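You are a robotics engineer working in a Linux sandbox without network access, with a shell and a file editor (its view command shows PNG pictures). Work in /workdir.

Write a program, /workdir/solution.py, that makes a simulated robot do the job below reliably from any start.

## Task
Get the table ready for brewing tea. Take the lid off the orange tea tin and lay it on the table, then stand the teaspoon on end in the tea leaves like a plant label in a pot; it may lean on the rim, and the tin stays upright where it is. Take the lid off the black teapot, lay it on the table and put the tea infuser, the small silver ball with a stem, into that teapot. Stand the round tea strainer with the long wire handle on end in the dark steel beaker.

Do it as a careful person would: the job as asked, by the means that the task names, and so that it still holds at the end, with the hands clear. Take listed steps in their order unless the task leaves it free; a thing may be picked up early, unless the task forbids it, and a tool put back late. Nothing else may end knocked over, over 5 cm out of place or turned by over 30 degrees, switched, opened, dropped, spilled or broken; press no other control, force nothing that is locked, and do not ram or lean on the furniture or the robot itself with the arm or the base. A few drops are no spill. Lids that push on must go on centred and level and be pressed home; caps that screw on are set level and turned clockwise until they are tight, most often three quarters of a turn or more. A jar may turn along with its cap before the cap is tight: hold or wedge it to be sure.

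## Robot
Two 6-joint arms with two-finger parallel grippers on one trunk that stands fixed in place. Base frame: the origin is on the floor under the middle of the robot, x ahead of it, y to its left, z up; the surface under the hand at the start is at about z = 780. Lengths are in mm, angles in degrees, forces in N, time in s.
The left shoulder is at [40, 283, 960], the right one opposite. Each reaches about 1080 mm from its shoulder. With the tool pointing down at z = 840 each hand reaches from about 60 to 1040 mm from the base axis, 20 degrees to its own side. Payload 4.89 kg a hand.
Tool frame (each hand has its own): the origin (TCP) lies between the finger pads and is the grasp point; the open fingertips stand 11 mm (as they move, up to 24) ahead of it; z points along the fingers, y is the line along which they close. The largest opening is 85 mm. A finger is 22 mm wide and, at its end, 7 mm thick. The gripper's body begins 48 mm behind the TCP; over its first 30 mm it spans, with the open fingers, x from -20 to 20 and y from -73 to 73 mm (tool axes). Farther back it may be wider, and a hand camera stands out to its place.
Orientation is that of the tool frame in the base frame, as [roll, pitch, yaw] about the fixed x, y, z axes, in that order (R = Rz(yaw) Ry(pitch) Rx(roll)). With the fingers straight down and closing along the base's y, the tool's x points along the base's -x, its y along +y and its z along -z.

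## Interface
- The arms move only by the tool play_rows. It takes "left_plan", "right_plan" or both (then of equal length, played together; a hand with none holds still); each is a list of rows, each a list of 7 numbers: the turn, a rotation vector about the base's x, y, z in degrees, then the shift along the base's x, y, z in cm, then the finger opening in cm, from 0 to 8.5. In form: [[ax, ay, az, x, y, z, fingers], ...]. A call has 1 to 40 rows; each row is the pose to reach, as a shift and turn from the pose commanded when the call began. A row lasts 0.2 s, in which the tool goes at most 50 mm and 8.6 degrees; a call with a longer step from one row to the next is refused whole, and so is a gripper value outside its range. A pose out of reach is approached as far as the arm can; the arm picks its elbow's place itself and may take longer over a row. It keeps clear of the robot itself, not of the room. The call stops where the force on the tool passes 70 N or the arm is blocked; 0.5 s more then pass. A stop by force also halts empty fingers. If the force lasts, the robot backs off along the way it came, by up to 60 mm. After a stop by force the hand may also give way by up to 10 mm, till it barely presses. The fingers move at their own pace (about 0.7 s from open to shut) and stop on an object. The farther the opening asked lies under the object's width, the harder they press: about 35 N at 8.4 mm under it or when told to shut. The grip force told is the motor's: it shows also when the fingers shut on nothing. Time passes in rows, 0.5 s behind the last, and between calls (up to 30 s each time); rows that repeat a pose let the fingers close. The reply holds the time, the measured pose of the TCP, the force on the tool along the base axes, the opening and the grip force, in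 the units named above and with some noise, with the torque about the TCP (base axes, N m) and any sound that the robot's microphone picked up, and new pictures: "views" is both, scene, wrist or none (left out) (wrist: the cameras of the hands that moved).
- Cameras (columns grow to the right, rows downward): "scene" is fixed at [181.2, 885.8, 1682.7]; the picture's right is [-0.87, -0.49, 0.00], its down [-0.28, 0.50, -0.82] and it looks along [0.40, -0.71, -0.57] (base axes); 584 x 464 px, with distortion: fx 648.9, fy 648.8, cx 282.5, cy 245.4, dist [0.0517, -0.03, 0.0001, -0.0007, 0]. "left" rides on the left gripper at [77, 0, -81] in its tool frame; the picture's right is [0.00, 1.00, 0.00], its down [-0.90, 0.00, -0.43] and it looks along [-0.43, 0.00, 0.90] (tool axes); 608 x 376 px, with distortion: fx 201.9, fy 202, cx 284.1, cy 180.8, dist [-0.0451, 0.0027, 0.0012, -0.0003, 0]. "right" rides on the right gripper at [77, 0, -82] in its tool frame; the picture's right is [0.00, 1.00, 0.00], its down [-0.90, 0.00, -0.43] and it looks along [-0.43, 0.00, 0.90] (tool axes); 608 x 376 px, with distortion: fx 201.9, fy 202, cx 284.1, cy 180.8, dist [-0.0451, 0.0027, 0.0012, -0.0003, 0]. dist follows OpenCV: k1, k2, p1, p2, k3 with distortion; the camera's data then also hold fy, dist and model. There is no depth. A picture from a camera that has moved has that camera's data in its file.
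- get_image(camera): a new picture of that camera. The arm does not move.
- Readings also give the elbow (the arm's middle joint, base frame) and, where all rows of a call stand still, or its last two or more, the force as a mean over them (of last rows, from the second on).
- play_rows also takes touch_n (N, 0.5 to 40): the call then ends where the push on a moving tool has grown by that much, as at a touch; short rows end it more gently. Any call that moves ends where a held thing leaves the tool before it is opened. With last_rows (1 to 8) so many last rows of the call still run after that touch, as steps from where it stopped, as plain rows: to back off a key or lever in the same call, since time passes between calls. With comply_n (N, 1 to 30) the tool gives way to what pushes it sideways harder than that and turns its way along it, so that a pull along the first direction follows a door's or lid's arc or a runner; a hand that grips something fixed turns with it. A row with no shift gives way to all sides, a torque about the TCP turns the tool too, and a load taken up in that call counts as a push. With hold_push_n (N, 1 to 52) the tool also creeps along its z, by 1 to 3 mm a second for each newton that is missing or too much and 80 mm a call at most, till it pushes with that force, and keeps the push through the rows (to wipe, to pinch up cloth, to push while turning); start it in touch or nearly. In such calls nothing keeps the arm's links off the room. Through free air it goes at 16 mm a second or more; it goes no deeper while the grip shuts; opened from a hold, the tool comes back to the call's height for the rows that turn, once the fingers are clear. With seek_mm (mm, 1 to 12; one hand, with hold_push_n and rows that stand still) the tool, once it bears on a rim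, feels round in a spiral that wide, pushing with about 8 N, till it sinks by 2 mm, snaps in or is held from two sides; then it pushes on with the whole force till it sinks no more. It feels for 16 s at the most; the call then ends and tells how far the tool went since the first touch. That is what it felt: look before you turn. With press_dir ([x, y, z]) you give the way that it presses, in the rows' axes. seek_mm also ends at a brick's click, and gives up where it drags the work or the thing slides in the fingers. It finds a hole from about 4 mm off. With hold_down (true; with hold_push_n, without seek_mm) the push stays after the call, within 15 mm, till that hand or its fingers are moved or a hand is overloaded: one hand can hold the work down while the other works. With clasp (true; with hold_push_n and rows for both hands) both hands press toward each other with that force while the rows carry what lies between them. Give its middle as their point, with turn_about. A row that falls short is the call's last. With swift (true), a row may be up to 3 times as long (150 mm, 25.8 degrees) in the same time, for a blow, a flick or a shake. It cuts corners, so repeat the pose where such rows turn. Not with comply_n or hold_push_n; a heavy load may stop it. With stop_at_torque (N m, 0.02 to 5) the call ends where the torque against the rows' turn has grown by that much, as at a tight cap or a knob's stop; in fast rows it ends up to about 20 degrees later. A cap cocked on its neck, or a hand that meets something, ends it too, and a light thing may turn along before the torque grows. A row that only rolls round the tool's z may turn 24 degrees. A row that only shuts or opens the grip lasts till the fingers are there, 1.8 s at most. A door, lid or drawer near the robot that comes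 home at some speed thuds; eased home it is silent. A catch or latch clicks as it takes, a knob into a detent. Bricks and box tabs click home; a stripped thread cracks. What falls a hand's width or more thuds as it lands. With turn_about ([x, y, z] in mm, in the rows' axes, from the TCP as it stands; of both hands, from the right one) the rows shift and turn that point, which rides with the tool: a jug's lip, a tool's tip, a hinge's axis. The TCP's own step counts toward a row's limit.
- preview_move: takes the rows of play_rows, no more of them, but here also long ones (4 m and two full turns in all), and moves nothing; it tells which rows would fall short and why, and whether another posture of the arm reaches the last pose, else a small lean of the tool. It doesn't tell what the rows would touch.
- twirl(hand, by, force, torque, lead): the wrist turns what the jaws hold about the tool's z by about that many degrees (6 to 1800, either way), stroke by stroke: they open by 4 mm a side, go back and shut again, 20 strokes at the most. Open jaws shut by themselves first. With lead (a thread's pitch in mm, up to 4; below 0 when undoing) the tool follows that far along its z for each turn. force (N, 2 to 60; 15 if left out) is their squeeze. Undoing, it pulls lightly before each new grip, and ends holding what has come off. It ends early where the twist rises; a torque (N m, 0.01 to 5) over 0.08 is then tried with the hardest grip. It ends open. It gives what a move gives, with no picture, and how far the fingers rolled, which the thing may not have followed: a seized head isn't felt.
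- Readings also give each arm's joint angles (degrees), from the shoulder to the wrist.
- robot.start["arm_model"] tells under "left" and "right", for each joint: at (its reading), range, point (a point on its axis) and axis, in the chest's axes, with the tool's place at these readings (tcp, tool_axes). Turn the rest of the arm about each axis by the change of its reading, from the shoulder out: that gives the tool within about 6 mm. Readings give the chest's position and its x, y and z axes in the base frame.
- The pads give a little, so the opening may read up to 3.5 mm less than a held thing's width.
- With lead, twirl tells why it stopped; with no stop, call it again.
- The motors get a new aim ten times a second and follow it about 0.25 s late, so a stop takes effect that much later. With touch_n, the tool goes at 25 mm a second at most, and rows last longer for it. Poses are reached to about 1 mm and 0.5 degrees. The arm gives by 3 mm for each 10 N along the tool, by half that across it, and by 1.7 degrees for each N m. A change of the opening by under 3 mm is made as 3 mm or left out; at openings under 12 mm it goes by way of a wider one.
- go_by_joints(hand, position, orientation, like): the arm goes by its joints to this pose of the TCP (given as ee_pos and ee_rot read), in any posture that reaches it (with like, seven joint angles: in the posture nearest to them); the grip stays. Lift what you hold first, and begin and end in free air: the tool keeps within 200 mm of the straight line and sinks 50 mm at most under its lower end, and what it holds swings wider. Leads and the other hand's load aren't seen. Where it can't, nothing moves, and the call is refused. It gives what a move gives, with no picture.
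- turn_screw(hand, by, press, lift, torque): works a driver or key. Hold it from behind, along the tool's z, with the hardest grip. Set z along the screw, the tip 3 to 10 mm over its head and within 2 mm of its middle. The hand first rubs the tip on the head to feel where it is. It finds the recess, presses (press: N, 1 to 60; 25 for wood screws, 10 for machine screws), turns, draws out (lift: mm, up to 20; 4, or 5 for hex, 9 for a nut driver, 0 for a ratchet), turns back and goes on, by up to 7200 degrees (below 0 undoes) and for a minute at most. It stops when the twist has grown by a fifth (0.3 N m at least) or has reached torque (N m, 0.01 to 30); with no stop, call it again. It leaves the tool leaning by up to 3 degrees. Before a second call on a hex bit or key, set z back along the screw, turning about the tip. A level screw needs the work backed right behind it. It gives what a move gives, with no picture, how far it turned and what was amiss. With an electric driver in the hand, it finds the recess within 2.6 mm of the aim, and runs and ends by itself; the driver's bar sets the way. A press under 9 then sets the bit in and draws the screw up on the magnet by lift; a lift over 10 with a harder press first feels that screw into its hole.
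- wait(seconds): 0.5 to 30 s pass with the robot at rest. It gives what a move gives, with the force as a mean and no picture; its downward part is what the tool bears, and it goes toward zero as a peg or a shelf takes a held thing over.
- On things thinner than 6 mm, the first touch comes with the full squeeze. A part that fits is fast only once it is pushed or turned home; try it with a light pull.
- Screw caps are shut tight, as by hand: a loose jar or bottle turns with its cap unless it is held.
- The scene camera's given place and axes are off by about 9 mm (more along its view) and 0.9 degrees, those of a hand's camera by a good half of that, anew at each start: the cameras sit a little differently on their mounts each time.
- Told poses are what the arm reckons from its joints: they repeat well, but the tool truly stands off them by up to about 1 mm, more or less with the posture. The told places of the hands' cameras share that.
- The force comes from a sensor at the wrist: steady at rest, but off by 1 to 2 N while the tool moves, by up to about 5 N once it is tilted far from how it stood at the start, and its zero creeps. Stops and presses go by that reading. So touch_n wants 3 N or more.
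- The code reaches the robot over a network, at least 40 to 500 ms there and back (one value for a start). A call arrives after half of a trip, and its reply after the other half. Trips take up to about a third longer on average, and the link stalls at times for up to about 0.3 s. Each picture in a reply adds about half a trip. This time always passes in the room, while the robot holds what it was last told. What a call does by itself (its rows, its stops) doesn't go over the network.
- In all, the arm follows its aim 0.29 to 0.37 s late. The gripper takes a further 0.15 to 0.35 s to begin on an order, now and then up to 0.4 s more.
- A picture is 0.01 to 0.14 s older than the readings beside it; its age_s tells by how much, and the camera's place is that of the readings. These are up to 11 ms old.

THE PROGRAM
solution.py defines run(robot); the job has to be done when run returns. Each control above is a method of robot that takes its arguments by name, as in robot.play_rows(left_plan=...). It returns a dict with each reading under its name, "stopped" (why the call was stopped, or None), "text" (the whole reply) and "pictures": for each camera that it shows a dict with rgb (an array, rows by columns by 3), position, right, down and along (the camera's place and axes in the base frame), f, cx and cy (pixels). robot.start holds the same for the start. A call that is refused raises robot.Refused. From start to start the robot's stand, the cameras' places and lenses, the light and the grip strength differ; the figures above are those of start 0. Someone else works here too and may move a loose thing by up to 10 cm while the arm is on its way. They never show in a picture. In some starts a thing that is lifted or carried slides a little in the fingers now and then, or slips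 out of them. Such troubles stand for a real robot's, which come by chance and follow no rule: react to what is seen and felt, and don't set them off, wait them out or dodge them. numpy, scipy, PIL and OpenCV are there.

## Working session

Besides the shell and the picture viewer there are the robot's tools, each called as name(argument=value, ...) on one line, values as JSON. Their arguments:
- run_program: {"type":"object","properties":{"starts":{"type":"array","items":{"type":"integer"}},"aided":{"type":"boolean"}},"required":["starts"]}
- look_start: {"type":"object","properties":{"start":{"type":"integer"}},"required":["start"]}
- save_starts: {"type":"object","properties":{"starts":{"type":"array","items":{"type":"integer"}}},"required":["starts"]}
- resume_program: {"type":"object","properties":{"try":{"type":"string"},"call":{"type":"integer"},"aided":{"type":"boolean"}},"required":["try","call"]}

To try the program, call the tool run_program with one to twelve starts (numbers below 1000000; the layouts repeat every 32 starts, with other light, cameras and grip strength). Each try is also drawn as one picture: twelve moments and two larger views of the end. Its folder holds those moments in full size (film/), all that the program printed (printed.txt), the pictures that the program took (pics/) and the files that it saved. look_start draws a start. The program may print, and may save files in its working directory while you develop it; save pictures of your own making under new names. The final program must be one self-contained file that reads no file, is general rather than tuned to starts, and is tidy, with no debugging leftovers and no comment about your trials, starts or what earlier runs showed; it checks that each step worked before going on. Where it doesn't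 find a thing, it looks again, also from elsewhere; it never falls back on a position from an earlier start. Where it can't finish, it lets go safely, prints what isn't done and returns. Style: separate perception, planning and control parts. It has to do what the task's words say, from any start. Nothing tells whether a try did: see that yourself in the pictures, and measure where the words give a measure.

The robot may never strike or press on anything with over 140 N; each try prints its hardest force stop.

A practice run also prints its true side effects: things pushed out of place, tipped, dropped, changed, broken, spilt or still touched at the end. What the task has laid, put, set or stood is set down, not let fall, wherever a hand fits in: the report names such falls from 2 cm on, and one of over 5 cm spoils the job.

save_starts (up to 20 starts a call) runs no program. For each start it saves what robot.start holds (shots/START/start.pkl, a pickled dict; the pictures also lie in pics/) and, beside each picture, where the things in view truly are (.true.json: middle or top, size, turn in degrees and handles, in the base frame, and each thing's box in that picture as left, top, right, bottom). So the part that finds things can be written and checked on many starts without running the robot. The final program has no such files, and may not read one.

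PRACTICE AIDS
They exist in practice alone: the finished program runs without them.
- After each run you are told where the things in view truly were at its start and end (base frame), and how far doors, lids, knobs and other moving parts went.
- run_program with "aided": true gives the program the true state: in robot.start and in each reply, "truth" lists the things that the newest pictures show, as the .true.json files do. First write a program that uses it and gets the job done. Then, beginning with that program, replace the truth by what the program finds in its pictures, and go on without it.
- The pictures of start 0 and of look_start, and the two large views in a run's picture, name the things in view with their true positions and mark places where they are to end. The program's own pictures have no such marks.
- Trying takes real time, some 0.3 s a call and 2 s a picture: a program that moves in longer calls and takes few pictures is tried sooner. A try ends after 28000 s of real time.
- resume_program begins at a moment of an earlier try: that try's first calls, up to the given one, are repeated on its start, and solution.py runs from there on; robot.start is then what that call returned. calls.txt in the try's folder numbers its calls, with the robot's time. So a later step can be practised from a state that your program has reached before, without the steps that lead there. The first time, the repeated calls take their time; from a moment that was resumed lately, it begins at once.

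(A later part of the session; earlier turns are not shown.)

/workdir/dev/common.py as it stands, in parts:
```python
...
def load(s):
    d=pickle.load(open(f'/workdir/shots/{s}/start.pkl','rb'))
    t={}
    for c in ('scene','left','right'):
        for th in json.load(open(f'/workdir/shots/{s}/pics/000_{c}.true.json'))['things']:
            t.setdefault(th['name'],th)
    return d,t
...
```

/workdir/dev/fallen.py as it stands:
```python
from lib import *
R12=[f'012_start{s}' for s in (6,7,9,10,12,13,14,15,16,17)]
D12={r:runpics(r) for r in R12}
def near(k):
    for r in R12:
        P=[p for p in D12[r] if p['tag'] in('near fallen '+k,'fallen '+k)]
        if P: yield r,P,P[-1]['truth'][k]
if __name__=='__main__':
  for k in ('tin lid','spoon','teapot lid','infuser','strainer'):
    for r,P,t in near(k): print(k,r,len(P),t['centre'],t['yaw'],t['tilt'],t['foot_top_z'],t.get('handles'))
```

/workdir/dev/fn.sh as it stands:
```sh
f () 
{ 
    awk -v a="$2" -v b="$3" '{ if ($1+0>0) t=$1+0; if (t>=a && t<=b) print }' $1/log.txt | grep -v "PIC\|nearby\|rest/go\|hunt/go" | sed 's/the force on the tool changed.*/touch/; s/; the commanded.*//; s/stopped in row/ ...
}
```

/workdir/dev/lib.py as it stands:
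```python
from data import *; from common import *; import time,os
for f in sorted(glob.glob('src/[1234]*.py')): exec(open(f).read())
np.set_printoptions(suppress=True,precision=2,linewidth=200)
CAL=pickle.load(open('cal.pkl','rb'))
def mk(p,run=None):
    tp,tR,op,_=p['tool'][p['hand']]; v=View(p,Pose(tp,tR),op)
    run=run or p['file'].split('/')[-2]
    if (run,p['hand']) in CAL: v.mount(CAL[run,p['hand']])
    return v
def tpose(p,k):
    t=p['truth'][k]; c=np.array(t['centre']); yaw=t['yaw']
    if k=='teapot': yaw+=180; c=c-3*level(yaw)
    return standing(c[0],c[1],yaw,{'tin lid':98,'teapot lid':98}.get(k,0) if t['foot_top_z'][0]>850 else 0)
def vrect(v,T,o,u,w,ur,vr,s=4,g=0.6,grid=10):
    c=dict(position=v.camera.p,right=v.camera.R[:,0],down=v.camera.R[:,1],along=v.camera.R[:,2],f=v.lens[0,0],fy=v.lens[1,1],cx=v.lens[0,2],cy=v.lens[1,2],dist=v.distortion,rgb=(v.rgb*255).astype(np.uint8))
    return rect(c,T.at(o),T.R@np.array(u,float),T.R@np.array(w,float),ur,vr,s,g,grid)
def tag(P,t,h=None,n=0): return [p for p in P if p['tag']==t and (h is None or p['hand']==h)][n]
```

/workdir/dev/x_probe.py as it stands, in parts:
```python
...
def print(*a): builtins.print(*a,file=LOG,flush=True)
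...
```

```bash
cd /workdir/dev && python fallen.py; grep -h "TRUTH spoon" ../runs/01[3-6]*/log.txt | cut -c1-150
```

```text
tin lid 012_start6 3 [930.0, 324.0, 789.0] 175.0 0 [780.0, 798.0] None
tin lid 012_start7 3 [921.0, 146.0, 789.0] -90.0 0 [780.0, 798.0] None
tin lid 012_start9 3 [932.0, 354.0, 789.0] -135.0 0 [780.0, 798.0] None
tin lid 012_start10 3 [880.0, 143.0, 789.0] -90.0 0 [780.0, 798.0] None
tin lid 012_start12 3 [869.0, 270.0, 789.0] 72.0 180 [780.0, 798.0] None
tin lid 012_start13 3 [924.0, 147.0, 789.0] -88.0 0 [780.0, 798.0] None
tin lid 012_start14 3 [859.0, 291.0, 789.0] 0.0 180 [780.0, 798.0] None
tin lid 012_start15 3 [990.0, 245.0, 789.0] 65.0 0 [780.0, 798.0] None
tin lid 012_start16 3 [834.0, 270.0, 789.0] 87.0 180 [780.0, 798.0] None
tin lid 012_start17 3 [944.0, 146.0, 789.0] -99.0 180 [780.0, 798.0] None
spoon 012_start6 3 [746.0, 59.0, 787.0] 85.0 0 [780.0, 794.0] [[745.0, 39.0, 787.0]]
spoon 012_start7 3 [723.0, 39.0, 787.0] 51.0 18 [776.0, 799.0] [[711.0, 24.0, 787.0]]
spoon 012_start9 3 [886.0, 139.0, 853.0] 144.0 62 [788.0, 918.0] [[894.0, 133.0, 870.0]]
spoon 012_start10 3 [794.0, 136.0, 851.0] 137.0 72 [781.0, 921.0] [[799.0, 132.0, 869.0]]
spoon 012_start12 3 [873.0, 146.0, 855.0] 40.0 61 [789.0, 920.0] [[865.0, 139.0, 871.0]]
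spoon 012_start13 3 [623.0, 70.0, 787.0] 86.0 13 [777.0, 798.0] [[622.0, 51.0, 787.0]]
spoon 012_start14 3 [822.0, 46.0, 787.0] 132.0 0 [780.0, 794.0] [[835.0, 32.0, 787.0]]
spoon 012_start15 3 [595.0, 109.0, 787.0] 48.0 13 [777.0, 798.0] [[582.0, 95.0, 787.0]]
spoon 012_start16 3 [683.0, 79.0, 787.0] 95.0 18 [776.0, 799.0] [[684.0, 59.0, 787.0]]
spoon 012_start17 3 [792.0, 135.0, 852.0] 143.0 69 [784.0, 921.0] [[798.0, 131.0, 870.0]]
teapot lid 012_start6 3 [710.0, -269.0, 798.0] -90.0 0 [780.0, 816.0] [[710.0, -269.0, 812.0]]
teapot lid 012_start7 3 [873.0, -250.0, 798.0] -90.0 0 [780.0, 816.0] [[873.0, -250.0, 812.0]]
teapot lid 012_start9 3 [830.0, -147.0, 896.0] -90.0 0 [878.0, 914.0] [[830.0, -147.0, 910.0]]
teapot lid 012_start10 3 [870.0, -250.0, 798.0] -90.0 0 [780.0, 816.0] [[870.0, -250.0, 812.0]]
teapot lid 012_start12 3 [713.0, -271.0, 798.0] -90.0 0 [780.0, 816.0] [[713.0, -271.0, 812.0]]
teapot lid 012_start13 3 [763.0, -165.0, 902.0] -90.0 0 [884.0, 920.0] [[763.0, -165.0, 917.0]]
teapot lid 012_start14 3 [905.0, -230.0, 798.0] -90.0 0 [780.0, 816.0] [[905.0, -230.0, 812.0]]
teapot lid 012_start15 3 [812.0, -190.0, 820.0] -108.0 68 [766.0, 875.0] [[823.0, -196.0, 826.0]]
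teapot lid 012_start16 3 [780.0, -149.0, 896.0] -90.0 0 [878.0, 914.0] [[780.0, -149.0, 910.0]]
teapot lid 012_start17 3 [869.0, -250.0, 798.0] -90.0 0 [780.0, 816.0] [[869.0, -250.0, 812.0]]
infuser 012_start6 3 [850.0, -156.0, 842.0] -88.0 0 [787.0, 897.0] None
infuser 012_start7 3 [618.0, -48.0, 802.0] -149.0 88 [778.0, 826.0] None
infuser 012_start9 3 [658.0, -224.0, 802.0] -157.0 88 [777.0, 826.0] None
infuser 012_start10 3 [635.0, -124.0, 802.0] -69.0 88 [773.0, 830.0] None
infuser 012_start12 3 [653.0, -149.0, 835.0] -90.0 0 [780.0, 890.0] None
infuser 012_start13 3 [642.0, -143.0, 835.0] -109.0 0 [780.0, 890.0] None
infuser 012_start14 3 [647.0, -29.0, 814.0] 11.0 73 [771.0, 857.0] None
infuser 012_start15 3 [596.0, -194.0, 802.0] -122.0 88 [775.0, 828.0] None
infuser 012_start16 3 [604.0, -57.0, 802.0] 55.0 88 [775.0, 829.0] None
infuser 012_start17 3 [731.0, -150.0, 842.0] -90.0 0 [787.0, 897.0] None
strainer 012_start6 3 [626.0, 24.0, 804.0] -1.0 3 [778.0, 829.0] [[586.0, 24.0, 794.0]]
strainer 012_start9 3 [608.0, 44.0, 804.0] 3.0 3 [778.0, 829.0] [[568.0, 42.0, 794.0]]
strainer 012_start10 3 [639.0, 151.0, 804.0] 16.0 3 [778.0, 829.0] [[600.0, 140.0, 794.0]]
strainer 012_start12 3 [861.0, 280.0, 855.0] 6.0 64 [758.0, 952.0] [[834.0, 280.0, 887.0]]
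strainer 012_start13 3 [603.0, 228.0, 783.0] -14.0 166 [738.0, 827.0] [[563.0, 238.0, 783.0]]
strainer 012_start15 3 [636.0, -147.0, 808.0] 73.0 6 [775.0, 840.0] [[625.0, -187.0, 802.0]]
strainer 012_start16 3 [586.0, 17.0, 804.0] 0.0 3 [778.0, 829.0] [[546.0, 17.0, 794.0]]
strainer 012_start17 3 [589.0, 87.0, 804.0] -6.0 3 [778.0, 829.0] [[549.0, 92.0, 794.0]]
   TRUTH spoon [660.0, 180.0, 787.0] -> [647.0, 180.0, 787.0] yaw 90.0 -> 87.0 tilt 0 z [780.0, 794.0]
   TRUTH spoon [647.0, 180.0, 787.0] -> [639.0, 181.0, 787.0] yaw 87.0 -> 82.0 tilt 0 z [780.0, 794.0]
   TRUTH spoon [639.0, 181.0, 787.0] -> [646.0, 179.0, 787.0] yaw 82.0 -> 86.0 tilt 5 z [779.0, 795.0]
   TRUTH spoon [646.0, 179.0, 787.0] -> [642.0, 180.0, 787.0] yaw 86.0 -> 78.0 tilt 5 z [779.0, 795.0]
   TRUTH spoon [642.0, 180.0, 787.0] -> [656.0, 122.0, 788.0] yaw 78.0 -> 50.0 tilt 176 z [777.0, 799.0]
   TRUTH spoon [660.0, 180.0, 787.0] -> [656.0, 180.0, 787.0] yaw 90.0 -> 83.0 tilt 0 z [780.0, 794.0]
   TRUTH spoon [662.0, 180.0, 787.0] -> [666.0, 179.0, 787.0] yaw 89.0 -> 87.0 tilt 5 z [779.0, 795.0]
   TRUTH spoon [666.0, 179.0, 787.0] -> [662.0, 180.0, 787.0] yaw 87.0 -> 83.0 tilt 0 z [780.0, 794.0]
   TRUTH spoon [663.0, 179.0, 787.0] -> [646.0, 225.0, 787.0] yaw 84.0 -> 83.0 tilt 18 z [776.0, 799.0]
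   TRUTH spoon [660.0, 180.0, 787.0] -> [675.0, 274.0, 787.0] yaw 90.0 -> 91.0 tilt 5 z [779.0, 795.0]
   TRUTH spoon [675.0, 274.0, 787.0] -> [671.0, 274.0, 787.0] yaw 91.0 -> 89.0 tilt 0 z [780.0, 794.0]
   TRUTH spoon [671.0, 274.0, 787.0] -> [658.0, 275.0, 787.0] yaw 89.0 -> 86.0 tilt 0 z [780.0, 794.0]
   TRUTH spoon [658.0, 275.0, 787.0] -> [643.0, 275.0, 787.0] yaw 86.0 -> 86.0 tilt 0 z [780.0, 794.0]
   TRUTH spoon [644.0, 276.0, 787.0] -> [650.0, 275.0, 787.0] yaw 87.0 -> 94.0 tilt 18 z [776.0, 799.0]
   TRUTH spoon [829.0, 154.0, 949.0] -> [813.0, 161.0, 860.0] yaw -33.0 -> -28.0 tilt 121 z [797.0, 924.0]
   TRUTH spoon [815.0, 163.0, 858.0] -> [816.0, 165.0, 856.0] yaw -34.0 -> -37.0 tilt 122 z [792.0, 919.0]
   TRUTH spoon [819.0, 590.0, 920.0] -> [773.0, 498.0, 787.0] yaw -180.0 -> -177.0 tilt 5 z [779.0, 795.0]
   TRUTH spoon [829.0, 149.0, 953.0] -> [812.0, 160.0, 861.0] yaw -60.0 -> -31.0 tilt 120 z [795.0, 926.0]
   TRUTH spoon [660.0, 180.0, 787.0] -> [670.0, 168.0, 787.0] yaw 90.0 -> 88.0 tilt 13 z [777.0, 798.0]
   TRUTH spoon [670.0, 168.0, 787.0] -> [714.0, 156.0, 787.0] yaw 88.0 -> 81.0 tilt 18 z [776.0, 799.0]
   TRUTH spoon [714.0, 156.0, 787.0] -> [659.0, 138.0, 788.0] yaw 81.0 -> 110.0 tilt 176 z [777.0, 799.0]
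   TRUTH spoon [530.0, 602.0, 993.0] -> [659.0, 180.0, 787.0] yaw -141.0 -> 90.0 tilt 5 z [779.0, 795.0]
   TRUTH spoon [660.0, 180.0, 787.0] -> [611.0, 158.0, 787.0] yaw 90.0 -> 97.0 tilt 2 z [779.0, 795.0]
   TRUTH spoon [457.0, 400.0, 1079.0] -> [639.0, 423.0, 787.0] yaw 180.0 -> 158.0 tilt 18 z [776.0, 799.0]
   TRUTH spoon [639.0, 423.0, 787.0] -> [636.0, 412.0, 787.0] yaw 158.0 -> 177.0 tilt 18 z [776.0, 799.0]
   TRUTH spoon [636.0, 412.0, 787.0] -> [644.0, 413.0, 788.0] yaw 177.0 -> -160.0 tilt 176 z [777.0, 799.0]
   TRUTH spoon [644.0, 413.0, 788.0] -> [678.0, 448.0, 787.0] yaw -160.0 -> -176.0 tilt 0 z [780.0, 794.0]
   TRUTH spoon [678.0, 448.0, 787.0] -> [681.0, 448.0, 787.0] yaw -176.0 -> -176.0 tilt 0 z [780.0, 794.0]
```

```bash
cd /workdir/runs && . ../dev/fn.sh; grep -n "PRINT" 015_start2[03]/log.txt | cut -c1-200; f 015_start23 150 330 | grep -v "note\|find" | head -70
```

```text
015_start20/log.txt:83:PRINT Trouble: the tin lid slipped out of the fingers.
015_start20/log.txt:120:PRINT Trouble: the tin lid slipped out of the fingers.
015_start20/log.txt:254:PRINT Trouble: the spoon slipped out of the fingers.
015_start20/log.txt:300:PRINT Trouble: the spoon slipped out of the fingers.
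015_start20/log.txt:303:PRINT Trouble: the left hand stopped on its way: it fell short.
015_start20/log.txt:306:PRINT Trouble: the left hand stopped on its way: it fell short.
015_start20/log.txt:309:PRINT Trouble: the left hand stopped on its way: it fell short.
015_start20/log.txt:312:PRINT Trouble: the left hand stopped on its way: it fell short.
015_start20/log.txt:315:PRINT Trouble: the left hand stopped on its way: it fell short.
015_start20/log.txt:318:PRINT Trouble: the left hand stopped on its way: it fell short.
015_start20/log.txt:321:PRINT Trouble: the left hand stopped on its way: it fell short.
015_start20/log.txt:324:PRINT Trouble: the left hand stopped on its way: it fell short.
015_start20/log.txt:327:PRINT Trouble: the left hand stopped on its way: it fell short.
015_start20/log.txt:330:PRINT Trouble: the left hand stopped on its way: it fell short.
015_start20/log.txt:333:PRINT Trouble: the left hand stopped on its way: it fell short.
015_start20/log.txt:336:PRINT Trouble: the left hand stopped on its way: it fell short.
015_start20/log.txt:339:PRINT Trouble: the left hand stopped on its way: it fell short.
015_start20/log.txt:342:PRINT Trouble: the left hand stopped on its way: it fell short.
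015_start20/log.txt:345:PRINT Trouble: the left hand stopped on its way: it fell short.
015_start20/log.txt:348:PRINT Trouble: the left hand stopped on its way: it fell short.
015_start20/log.txt:351:PRINT Trouble: the left hand stopped on its way: it fell short.
015_start20/log.txt:354:PRINT Trouble: the left hand stopped on its way: it fell short.
015_start20/log.txt:355:PRINT Not done: stand the teaspoon in the tin; take the lid off the teapot; put the infuser into the teapot; stand the strainer in the beaker.
015_start23/log.txt:83:PRINT Trouble: the tin lid slipped out of the fingers.
015_start23/log.txt:143:PRINT Trouble: the spoon slipped out of the fingers.
015_start23/log.txt:171:PRINT Trouble: the spoon slipped out of the fingers.
015_start23/log.txt:199:PRINT Trouble: the spoon slipped out of the fingers.
015_start23/log.txt:224:PRINT Trouble: the fingers did not get round the spoon.
015_start23/log.txt:240:PRINT Trouble: the fingers did not get round the spoon.
015_start23/log.txt:339:PRINT Trouble: the strainer slipped out of the fingers.
015_start23/log.txt:391:PRINT Not done: stand the teaspoon in the tin.
 150.7 l open_tin/lay/set_down/go n2 at [905.7 348.2 831.2] e [-0.6 -0.2  0.1] w 81.7 F [ 0.4  0.8 -0.2] 
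 153.7 l open_tin/lay/set_down/feel n12 at [906.1 348.6 796.1] e [-0.2  0.2  8. ] w 81.7 F [ 0.3 -1.1  0.4] STOP row 11 (left hand): touch
 155.5 l open_tin/lay/set_down/let_go/fingers n3 at [906.1 348.7 796.1] e [0.  0.1 0. ] w 85.1 F [ 0.1 -0.6 -0.9] 
 157.8 l open_tin/lay/set_down/let_go/move n8 at [905.7 347.7 856.2] e [ 0.1 -0.5  0.1] w 85.1 F [-0.1  0.7 -2.3] 
   TRUTH tin lid [886.0, 348.0, 789.0] -> [906.0, 349.0, 789.0] yaw -146.0 -> -146.0 tilt 0 z [780.0, 798.0]
 162.3 l stand/take/go n16 at [660.5 134.5 856.6] e [0.2 0.2 0. ] w 28.1 F [0.3 0.1 0.6] 
 165.1 l stand/take/grip/feel n8 at [661.9 133.3 830.2] e [-0.6  0.  -0.4] w 28.1 F [ 0.5  0.1 -0.5] 
 166.6 l stand/take/grip/feel n2 at [660.4 133.3 830.5] e [-0.3 -0.2  0.3] w 28.1 F [ 0.4 -0.3 -0.4] 
 169.0 l stand/take/grip/feel n8 at [660.9 133.1 805.7] e [ 0.2 -0.4  2.1] w 28.1 F [-0.5 -0.1  0.4] STOP row 8 (left hand): touch
 171.1 l stand/take/grip/fingers n3 at [660.8 133.  806.1] e [-0.1 -0.1  0.4] w 8.4 F [-1.2 -0.6  0.8] 
 173.1 l stand/take/move n6 at [660.7 133.3 855.9] e [-0.2  0.2  0.2] w 8.4 F [-0.2 -0.8 -1.6] 
 174.8 l stand/enter/go n22 at [671.1 128.8 966.9] e [-98.2 -33.6 -85.8] w 0.0 F [-0.2 -0.3 -0.1] STOP row 4 (left hand): the held thing left the tool
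PRINT Trouble: the spoon slipped out of the fingers.
 179.4 l clear/let_go/fingers n3 at [671.2 128.8 966.9] e [0.1 0.  0. ] w 28.1 F [-0.4  0.2 -0.2] 
 181.6 l clear/let_go/move n7 at [ 670.5   96.1 1017.3] e [-0.7  0.1  0.1] w 28.1 F [ 0.  -0.5 -0.7] 
   TRUTH spoon [660.0, 180.0, 787.0] -> [670.0, 168.0, 787.0] yaw 90.0 -> 88.0 tilt 13 z [777.0, 798.0]
 193.2 l stand/take/go n19 at [670.  121.9 856.3] e [ 0.   0.2 -0.3] w 28.1 F [-0.5  0.1 -1.1] 
 196.0 l stand/take/grip/feel n8 at [669.8 122.  830.9] e [-0.6 -0.   0.3] w 28.1 F [ 0.1  0.1 -0.6] 
 197.5 l stand/take/grip/feel n2 at [669.6 120.  830.8] e [-0.1  0.4 -0.1] w 28.1 F [-0.7  0.7 -0.4] 
 199.9 l stand/take/grip/feel n8 at [670.  120.  805.7] e [0.3 0.4 2.1] w 28.1 F [ 0.1 -0.1  0. ] STOP row 8 (left hand): touch
 202.0 l stand/take/grip/fingers n3 at [669.8 119.8 806.1] e [-0.2 -0.2  0.4] w 8.7 F [-0.8 -0.5  0.9] 
 204.0 l stand/take/move n6 at [669.6 119.9 855.9] e [-0.4 -0.1  0.2] w 8.7 F [ 0.2 -0.2 -1.6] 
 205.8 l stand/enter/go n22 at [680.3 115.4 986. ] e [-91.1 -44.2 -67.3] w 0.0 F [ 0.7 -0.7 -1.1] STOP row 4 (left hand): the held thing left the tool
PRINT Trouble: the spoon slipped out of the fingers.
 210.5 l clear/let_go/fingers n3 at [680.1 115.4 986. ] e [-0.2  0.   0. ] w 28.1 F [ 1.  -0.9 -0.8] 
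 212.7 l clear/let_go/move n7 at [ 678.9   83.  1036.2] e [-0.7  0.1 -0.2] w 28.1 F [-0.1 -0.7 -0.4] 
   TRUTH spoon [670.0, 168.0, 787.0] -> [714.0, 156.0, 787.0] yaw 88.0 -> 81.0 tilt 18 z [776.0, 799.0]
 224.8 l stand/take/go n21 at [706.4 110.1 856.8] e [-0.1 -0.   0.2] w 28.1 F [ 0.3 -0.3 -0.6] 
 227.5 l stand/take/grip/feel n8 at [708.7 110.2 830.8] e [0.3 0.4 0.2] w 28.1 F [ 0.4 -0.4 -0.2] 
 229.1 l stand/take/grip/feel n2 at [707.9 109.4 831. ] e [-0.1 -0.5  0.2] w 28.1 F [ 0.4 -1.5 -0.2] 
 231.5 l stand/take/grip/feel n8 at [708.2 109.3 805.9] e [ 0.2 -0.6  2.3] w 28.1 F [-0.1  0.3 -0.3] STOP row 8 (left hand): touch
 233.6 l stand/take/grip/fingers n3 at [708.3 109.2 806.4] e [ 0.1 -0.1  0.5] w 8.4 F [0.6 0.3 0.4] 
 235.6 l stand/take/move n6 at [708.  109.4 855.6] e [-0.2  0.1 -0.3] w 8.4 F [ 0.6 -0.1 -1.7] 
 237.5 l stand/enter/go n22 at [717.9 104.6 985.4] e [-60.  -56.3 -70.3] w 0.0 F [ 0.1 -0.6 -0.6] STOP row 4 (left hand): the held thing left the tool
PRINT Trouble: the spoon slipped out of the fingers.
 242.1 l clear/let_go/fingers n3 at [717.9 104.7 985.6] e [0.  0.1 0.2] w 28.1 F [ 0.1 -0.7 -0.6] 
 244.3 l clear/let_go/move n7 at [ 712.4   72.8 1035.5] e [-0.4  0.4 -0.3] w 28.1 F [ 0.9 -0.3 -0.3] 
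   TRUTH spoon [714.0, 156.0, 787.0] -> [659.0, 138.0, 788.0] yaw 81.0 -> 110.0 tilt 176 z [777.0, 799.0]
 255.7 l stand/take/go n16 at [673.4  99.  855.9] e [-0.3  0.1 -0.8] w 28.1 F [-0.4  0.3 -1. ] 
 258.4 l stand/take/grip/feel n8 at [675.   96.9 831.2] e [-0.4  0.3  0.5] w 28.1 F [ 0.   0.2 -0.7] 
 260.1 l stand/take/grip/feel n3 at [672.9  97.8 831.3] e [ 0.7 -0.2  0.1] w 28.1 F [-1.  -0.8 -0.9] 
 262.4 l stand/take/grip/feel n8 at [672.8  97.5 805.6] e [ 0.6 -0.5  1.9] w 28.1 F [-0.9  0.4 -0.6] STOP row 8 (left hand): touch
PRINT Trouble: the fingers did not get round the spoon.
 264.2 l clear/let_go/fingers n3 at [672.7  97.4 805.6] e [-0.1 -0.1  0. ] w 28.1 F [-1.  -0.2 -0.9] 
 266.6 l clear/let_go/move n8 at [678.6  79.4 862.7] e [-0.1 -0.3  0.1] w 28.1 F [ 0.3 -0.7 -0.5] 
 268.1 l stand/take/go n2 at [675.   95.1 857.1] e [ 0.3 -0.1  0.4] w 28.1 F [-1.   0.1 -0.6] 
 270.8 l stand/take/grip/feel n8 at [671.5  96.1 830.4] e [-0.5  0.1 -0.3] w 28.1 F [-0.6 -0.3 -0.9] 
 272.4 l stand/take/grip/feel n2 at [672.8  97.3 830.6] e [ 0.1 -0.1  0.2] w 28.1 F [-0.7 -0.5 -0.7] 
 274.8 l stand/take/grip/feel n8 at [673.1  97.3 805.7] e [ 0.4 -0.1  2. ] w 28.1 F [-0.9  0.2  0.1] STOP row 8 (left hand): touch
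PRINT Trouble: the fingers did not get round the spoon.
 276.5 l clear/let_go/fingers n3 at [673.1  97.3 805.7] e [0. 0. 0.] w 28.1 F [-0.8  0.3 -0.8] 
 278.7 l clear/let_go/move n7 at [678.6  79.9 862.5] e [-0.4  0.2 -0.3] w 28.1 F [-0.4 -0.1 -1.3] 
 286.7 r open_teapot/take/go n15 at [ 780.7 -150.6  974.7] e [-0.6 -0.4 -0.7] w 44.8 F [-0.4 -0.4  0.5] 
 289.5 r open_teapot/take/grip/feel n8 at [ 784.2 -150.6  949.9] e [ 0.1 -0.2  0.5] w 44.8 F [-0.7  0.3  0.7] 
 291.2 r open_teapot/take/grip/feel n3 at [ 781.3 -150.4  950.1] e [1.  0.2 0.2] w 44.8 F [-0.1  0.2  0.9] 
 293.6 r open_teapot/take/grip/feel n8 at [ 780.5 -150.2  924.6] e [ 0.2  0.4 -0.8] w 44.8 F [-0.2 -0.3  0.6] 
 296.0 r open_teapot/take/grip/fingers n3 at [ 780.5 -150.1  924.7] e [0.  0.1 0.1] w 17.9 F [0.  0.3 0.9] 
 298.0 r open_teapot/take/move n6 at [ 780.7 -150.4  975.4] e [ 0.2 -0.2  0.8] w 17.9 F [-0.3  0.2 -0.7] 
   bare [ 920.1 -251.2] False
   bare [ 900.1 -271.2] False
   bare [ 660.1 -271.2] False
   bare [ 660.1 -291.2] False
   bare [ 900.1 -291.2] False
   bare [ 920.1 -271.2] False
   bare [ 920.1 -231.2] False
   bare [ 640.1 -291.2] False
   bare [ 920.1 -291.2] False
   bare [ 660.1 -311.2] False
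   bare [ 900.1 -311.2] False
   bare [ 940.1 -271.2] False
```

```bash
cd /workdir/runs && sed -n 245,312p 015_start20/log.txt | grep -v "PIC\|nearby" | cut -c1-260; python - <<'E'
import pickle,glob
for f in sorted(glob.glob('/workdir/runs/015_start20/d*.pkl'))[-4:]:
    p=pickle.load(open(f,'rb')); print(f[-8:],p['tool']['left'][0],p['tool']['left'][3])
E
tail -30 015_start20/calls.txt | cut -c1-250 | head -12; ls 015_start20 015_start20/film
```

```text
 265.7 r stand/enter/hunt/go n19 at [ 836.8 -290.5  959.7] e [0.5 0.  0.1] w 84.7 F [-0.5 -0.3 -0.5] T [0.04, -0.08, -0.01] 
   find tin False  reach 170 cpu 0.2
 269.6 r stand/enter/hunt/rest/go n14 at [ 469.7 -399.9 1119.6] e [-0.3  0.1 -0.4] w 84.7 F [ 0.  -0.4 -0.1] T [0.06, -0.02, 0.01] 
 272.9 l stand/enter/hunt/go n13 at [837.3 589.7 959.5] e [ 1.   0.2 -0.1] w 8.0 F [-0.1  0.5  0.6] T [-0.06, -0.02, 0.01] 
   INHAND spoon [-8.   0.8 -1.4] tilt 38
   find tin False  reach 170 cpu 0.2
 275.5 l stand/enter/hunt/rest/go n14 at [ 647.4  478.6 1101.2] e [177.4  78.6 -18.8] w 0.0 F [0.1 0.6 0.7] T [-0.08, 0.04, 0.01] STOP stopped in row 8 (left hand): the held thing left the tool; the commanded pose is now the measured one
PRINT Trouble: the spoon slipped out of the fingers.
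 279.9 l clear/let_go/fingers n3 at [ 647.9  478.8 1100.9] e [ 0.5  0.2 -0.3] w 28.0 F [0.3 0.4 0.8] T [-0.04, 0.04, 0.01] 
 282.0 l clear/let_go/move n7 at [ 647.5  478.7 1160.9] e [ 0.2 -0.  -0.3] w 28.0 F [0.  0.5 0.2] T [-0.07, -0.01, 0.0] 
 285.5 l stand/hunt/go n14 at [836.5 149.9 959.2] e [ 0.2  0.4 -0.4] w 28.0 F [-0.3  0.6  0. ] T [-0.1, -0.03, 0.02] 
   TRUTH spoon [819.0, 590.0, 920.0] -> [773.0, 498.0, 787.0] yaw -180.0 -> -177.0 tilt 5 z [779.0, 795.0]
   note tin[0] [831.4 150.3 780. ] yaw -1.5 err [1.4 0.3 0. ] yaw -90.0
   find tin True 0.65 reach 170 cpu 0.2
 288.0 l stand/hunt/go n7 at [852.5 168.3 995.5] e [0.2 0.4 0.1] w 28.0 F [0.1 0.2 0.2] T [-0.04, 0.01, -0.01] 
   note tin[0] [831.4 150.3 780. ] yaw -1.5 err [1.4 0.3 0. ] yaw -90.0
   find tin True 0.75 reach 60 cpu 0.2
 291.4 l stand/hunt/go n12 at [591.6 477.9 959.6] e [-0.4  0.1 -0. ] w 28.0 F [0.  0.2 1.2] T [-0.03, 0.0, 0.02] 
   find spoon False  reach 170 cpu 0.3
 294.1 l stand/hunt/go n8 at [372.6 477.  959.2] e [ 0.6 -0.8 -0.4] w 28.0 F [0.4 0.7 0.7] T [-0.09, 0.07, 0.02] 
   note spoon[0] [256.2 526.4 780. ] yaw 83.9 err [-521.7  -18.4    0. ] yaw -177.0
   find spoon True 0.51 reach 170 cpu 0.4
 296.8 l stand/hunt/rest/go n7 at [ 469.5  399.6 1120.4] e [-0.5 -0.4  0.4] w 28.0 F [0.1 1.  0.9] T [-0.15, 0.04, -0.01] 
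 300.3 l stand/hunt/go n8 at [591.7 258.  960. ] e [-0.3  0.2  0.4] w 28.0 F [-0.6  0.3  1.2] T [-0.04, -0.07, 0.02] 
   find spoon False  reach 170 cpu 0.3
 303.2 l stand/hunt/go n9 at [811.8 478.  959.8] e [-0.2  0.2  0.2] w 28.0 F [0.1 0.1 0.4] T [-0.02, 0.01, 0.0] 
   note spoon[0] [727.7 495.5 780. ] yaw -177.1 err [ 1.6 -0.1  0. ] yaw -177.0
   find spoon True 0.68 reach 170 cpu 0.3
 305.7 l stand/hunt/go n7 at [776.6 514.4 890.5] e [ 0.  -0.1  0.4] w 28.0 F [-0.1  0.9  0.1] T [-0.13, -0.02, 0.01] 
   note spoon[0] [728.1 496.  780. ] yaw -177.3 err [2.1 0.2 0. ] yaw -177.0
   find spoon True 0.71 reach 60 cpu 0.2
 308.3 l stand/take/go n8 at [818.3 500.  856. ] e [-0.  -0.2 -0.8] w 28.0 F [ 0.8  0.1 -1. ] T [-0.02, 0.17, -0.01] 
   note spoon[0] [727.4 495.5 780. ] yaw -176.6 err [1.3 0.3 0. ] yaw -177.0
 310.8 l stand/take/grip/feel n8 at [817.9 500.9 830.8] e [ 0.4  0.1 -0. ] w 28.0 F [ 0.7  0.7 -1.5] T [-0.1, 0.2, 0.04] 
   note spoon[0] [728.4 496.1 780. ] yaw -176.8 err [2.3 0.6 0. ] yaw -177.0
 312.1 l stand/take/grip/feel n2 at [817.8 500.9 830.9] e [-0.8 -0.1  0.1] w 28.0 F [ 0.5  0.7 -1. ] T [-0.11, 0.11, 0.05] 
 314.3 l stand/take/grip/feel n8 at [818.3 501.  806.8] e [-0.3 -0.   3. ] w 28.0 F [ 0.3  1.  -0.8] T [-0.15, 0.16, 0.06] STOP stopped in row 8 (left hand): the force on the tool changed by as much as was asked; the commanded pose now lies on the row's line, 
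   note spoon[0] [728.6 496.6 780. ] yaw -178.1 err [2.6 0.2 0. ] yaw -177.0
 316.4 l stand/take/grip/fingers n3 at [818.4 500.9 807.3] e [ 0.1 -0.1  0.5] w 8.4 F [0.5 0.2 0.1] T [-0.1, 0.11, 0.04] 
 317.9 l stand/take/move n6 at [818.3 501.  856.7] e [ 0.   0.  -0.1] w 0.0 F [ 0.9  0.2 -1.6] T [-0.05, 0.21, -0.02] STOP stopped in row 6 (left hand): the held thing left the tool; the commanded pose is now the measured one
PRINT Trouble: the spoon slipped out of the fingers.
 322.4 l clear/let_go/fingers n3 at [818.3 501.  856.5] e [ 0.   0.  -0.2] w 28.0 F [ 1.1  0.3 -1.6] T [-0.06, 0.23, -0.01] 
 324.1 l clear/let_go/move n7 at [836.2 501.4 891.7] e [-10.1  -1.  -18. ] w 28.0 F [ 0.7 -0.2 -1.7] T [0.01, 0.2, -0.05] 
PRINT Trouble: the left hand stopped on its way: it fell short.
 325.3 l clear/let_go/fingers n3 at [836.1 501.5 891.5] e [-0.1  0.1 -0.2] w 28.0 F [ 0.5 -0.1 -1.9] T [0.0, 0.2, -0.02] 
 326.2 l clear/let_go/move n8 at [836.1 501.6 894. ] e [-28.   -1.1 -50.8] w 28.0 F [ 0.4  0.4 -1.7] T [-0.06, 0.17, 0.01] 
PRINT Trouble: the left hand stopped on its way: it fell short.
 327.5 l clear/let_go/fingers n3 at [836.3 501.6 894.7] e [0.2 0.  0.7] w 28.0 F [ 0.5  0.2 -2. ] T [-0.06, 0.19, -0.02] 
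 328.4 l clear/let_go/move n8 at [836.2 501.7 896.6] e [-27.7  -1.2 -50.6] w 28.0 F [ 0.7 -0.2 -1.6] T [0.02, 0.17, -0.03] 
PRINT Trouble: the left hand stopped on its way: it fell short.
 329.7 l clear/let_go/fingers n3 at [836.2 501.7 896.5] e [ 0.   0.  -0.1] w 28.0 F [ 0.7  0.  -1.5] T [-0.02, 0.18, -0.01] 
 330.5 l clear/let_go/move n7 at [837.  501.6 899.8] e [-26.9  -1.4 -50. ] w 28.0 F [ 1.   0.5 -1.7] T [-0.1, 0.23, -0.01] 
PRINT Trouble: the left hand stopped on its way: it fell short.
d053.pkl [776.6 514.4 890.5] [-18.3  37.   78.3 115.3  89.7  21.3]
d054.pkl [818.3 500.  856. ] [-14.3  65.1  28.3  66.   95.6 -10.2]
d055.pkl [817.9 500.9 830.8] [-14.5  65.6  31.   69.   95.4  -9.9]
d056.pkl [818.3 501.  806.8] [-14.5  66.6  32.5  71.6  95.4  -9.9]
169 329.7 s play_rows
170 330.5 s play_rows
171 331.8 s play_rows
172 332.7 s play_rows
173 334.0 s play_rows
174 334.9 s play_rows
175 336.1 s play_rows
176 337.0 s play_rows
177 338.3 s play_rows
178 339.2 s play_rows
179 340.4 s play_rows
180 341.3 s play_rows
015_start20:
calls.txt
d000.pkl
d001.pkl
d002.pkl
d003.pkl
d004.pkl
d005.pkl
d006.pkl
d007.pkl
d008.pkl
d009.pkl
d010.pkl
d011.pkl
d012.pkl
d013.pkl
d014.pkl
d015.pkl
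d016.pkl
d017.pkl
d018.pkl
d019.pkl
d020.pkl
d021.pkl
d022.pkl
d023.pkl
d024.pkl
d025.pkl
d026.pkl
d027.pkl
d028.pkl
d029.pkl
d030.pkl
d031.pkl
d032.pkl
d033.pkl
d034.pkl
d035.pkl
d036.pkl
d037.pkl
d038.pkl
d039.pkl
d040.pkl
d041.pkl
d042.pkl
d043.pkl
d044.pkl
d045.pkl
d046.pkl
d047.pkl
d048.pkl
d049.pkl
d050.pkl
d051.pkl
d052.pkl
d053.pkl
d054.pkl
d055.pkl
d056.pkl
film
film.png
log.txt
pics
printed.txt
solution.py

015_start20/film:
00_0s.png
01_20s.png
02_61s.png
03_80s.png
04_100s.png
05_125s.png
06_160s.png
07_193s.png
08_228s.png
09_273s.png
10_321s.png
11_361s.png
```

```bash
cd /workdir/dev && python carries.py 013 014 015 | cut -c1-170
```

```text
013_start18
013_start20
013_start21
013_start23
014_start18
   tin lid    w81.5 t90+22 calls 7 down-0.1 
   spoon      w0.0 t148+2 calls 1  
   spoon      w0.0 t165+2 calls 1  
   spoon      w0.0 t181+2 calls 1  
   spoon      w0.0 t199+3 calls 1  
   spoon      w8.8 t218+10 calls 3  SLIP dz 236 stand/enter/go w0.0 ['6']/6
   teapot lid w17.8 t256+11 calls 4 down-0.4 
   infuser    w16.1 t285+115 calls 13 [-0.2  0.8  0.5] down-0.4 
   infuser    w15.7 t423+114 calls 13 [-0.6  0.2  1.6] [0.4 0.1 5.6] down+6.0 
   infuser    w15.7 t560+113 calls 13 [-3.7  0.   6. ] [-3.4 -0.1  8.2] [-3.8  0.5 11.5] down+5.4 
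   infuser    w15.7 t696+5 calls 2  SLIP dz 126 stand/enter/go w0.0 ['7']/7
014_start20
   tin lid    w81.9 t83+17 calls 5  SLIP dz -63 open_tin/lay/set_down/go w70.7 ['10']/10
   tin lid    w81.5 t142+7 calls 4 down-0.1 
   spoon      w0.0 t165+2 calls 1  
   spoon      w0.0 t180+2 calls 1  
014_start21
   tin lid    w82.0 t110+24 calls 7 down+5.3 
   spoon      w0.0 t175+2 calls 1  
   spoon      w3.1 t194+4 calls 1  
   spoon      w0.0 t222+3 calls 1  
   spoon      w8.7 t246+2 calls 1  SLIP dz 45 stand/take/move w0.0 ['5']/6
   spoon      w2.8 t291+4 calls 1  
   teapot lid w17.9 t320+13 calls 4 down-0.1 
   infuser    w16.0 t353+129 calls 13 [ 0.7  0.2 -0.2] down+0.2 
   infuser    w15.7 t509+129 calls 13 [-0.2  0.3 -0.2] down-0.4 
   infuser    w15.7 t664+129 calls 13 [0.8 1.  0.2] down+0.6 
   infuser    w15.7 t821+131 calls 13 [-3.6  0.8 -0.4] [-1.5  0.4 -0.6] down-0.5 
   infuser    w15.7 t979+3 calls 1  SLIP dz 50 stand/take/move w0.0 ['6']/6
   strainer   w64.4 t1012+28 calls 8 [0.1 0.7 1.3] 
014_start23
   tin lid    w81.7 t87+22 calls 7 down+7.5 
   spoon      w0.0 t148+2 calls 1  
   spoon      w0.0 t164+2 calls 1  
   spoon      w0.0 t183+2 calls 1  
   spoon      w0.0 t204+2 calls 1  
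   spoon      w2.3 t224+3 calls 1  
   teapot lid w17.9 t250+11 calls 4 down-0.1 
   infuser    w16.0 t279+114 calls 13 [ 0.3  0.6 -1.2] [-2.4  0.2  0.8] down+0.2 
   infuser    w15.6 t416+113 calls 13 [-0.1  0.1 -0.1] down+0.3 
   infuser    w15.6 t551+103 calls 10 [-0.1  0.4  0.4] [-3.7  0.4  0.3] [-1.4  0.7  0.1] SLIP dz 200 stand/enter/go w0.0 ['7']/12
   infuser    w15.6 t683+48 calls 9 [-47.8  -1.1  10.2] 
   strainer   w64.2 t832+2 calls 1  SLIP dz 47 stand/take/move w29.3 ['5']/6
   strainer   w64.2 t863+24 calls 8 [ 6.3  0.3 -4.4] 
015_start18
   tin lid    w81.5 t92+22 calls 7 down+5.2 
   spoon      w8.4 t148+22 calls 7 [-2.7  1.3  1.9] 
   teapot lid w17.8 t189+10 calls 4 down+0.0 
   infuser    w16.1 t214+18 calls 7 [-0.3  0.3  0.3] 
   strainer   w64.4 t253+23 calls 8 [ 1.5 -0.7 -1.2] 
015_start20
   tin lid    w81.9 t84+14 calls 4  SLIP dz 13 open_tin/lay/set_down/go w10.1 ['18']/22
   tin lid    w81.5 t138+5 calls 3 down+25.9 SLIP dz 26 open_tin/lay/set_down/feel w32.9 ['6']/12
   tin lid    w81.5 t168+8 calls 4 down-0.2 
   spoon      w8.4 t191+84 calls 12 [2.1 0.1 0.6] [-2.4  0.4 -0. ] [-8.   0.8 -1.4] SLIP dz 294 stand/enter/hunt/rest/go w0.0 ['8']/14
   spoon      w8.4 t316+2 calls 1  SLIP dz 49 stand/take/move w0.0 ['6']/6
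015_start21
   tin lid    w81.5 t118+24 calls 7 down+2.7 
   spoon      w8.4 t182+25 calls 7 [ 0.2  1.6 -1.2] [-3.7  2.  -3. ] 
   teapot lid w17.9 t231+12 calls 4 down+0.0 
   infuser    w16.0 t259+21 calls 7 [ 0.2  0.5 -0. ] 
   strainer   w64.4 t305+26 calls 8 [-27.5   0.8  23.9] 
015_start23
   tin lid    w81.7 t90+15 calls 4  SLIP dz 12 open_tin/lay/set_down/go w61.9 ['22']/22
   tin lid    w81.7 t147+8 calls 4 down+0.0 
   spoon      w8.4 t171+4 calls 2  SLIP dz 161 stand/enter/go w0.0 ['4']/22
   spoon      w8.7 t202+4 calls 2  SLIP dz 180 stand/enter/go w0.0 ['4']/22
   spoon      w8.4 t234+4 calls 2  SLIP dz 179 stand/enter/go w0.0 ['4']/22
   teapot lid w17.9 t296+10 calls 4 down-0.2 
   infuser    w16.0 t319+18 calls 7 [ 0.6 -0.3 -0.6] 
   strainer   w65.0 t359+4 calls 2  SLIP dz 249 stand/enter/go w0.8 ['8']/19
   strainer   w64.2 t388+22 calls 8 [ 2.9  0.9 -1.4] 
015_start24
   tin lid    w82.1 t92+22 calls 7 down-0.2 
   spoon      w8.3 t148+184 calls 27 [0.5 0.3 0.5] down-0.2 
   teapot lid w18.0 t352+10 calls 4 down+0.0 
   infuser    w15.8 t377+18 calls 7 [-1.2 -0.4 -0.2] 
   strainer   w64.4 t425+23 calls 8 [-0.8 -2.   0.7] 
015_start25
   tin lid    w81.5 t96+22 calls 7 down+6.3 
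   spoon      w8.7 t156+98 calls 12 [1.6 0.1 0.6] [-8.7  0.2  3.4] [-16.2   0.2   2.5] SLIP dz 314 stand/enter/hunt/go w0.0 ['3']/13
   spoon      w2.9 t290+2 calls 1  
   spoon      w8.4 t307+2 calls 1  SLIP dz 49 stand/take/move w2.3 []/6
   spoon      w8.7 t334+4 calls 2  SLIP dz 180 stand/enter/go w0.0 ['4']/22
   spoon      w8.4 t363+2 calls 1  SLIP dz 45 stand/take/move w0.0 ['5']/6
   teapot lid w18.0 t390+10 calls 4 down-0.5 
   infuser    w15.9 t416+18 calls 7 [ 1.7  0.  -1.5] 
   strainer   w64.4 t456+24 calls 8 [-0.3  0.   0.3] 
```

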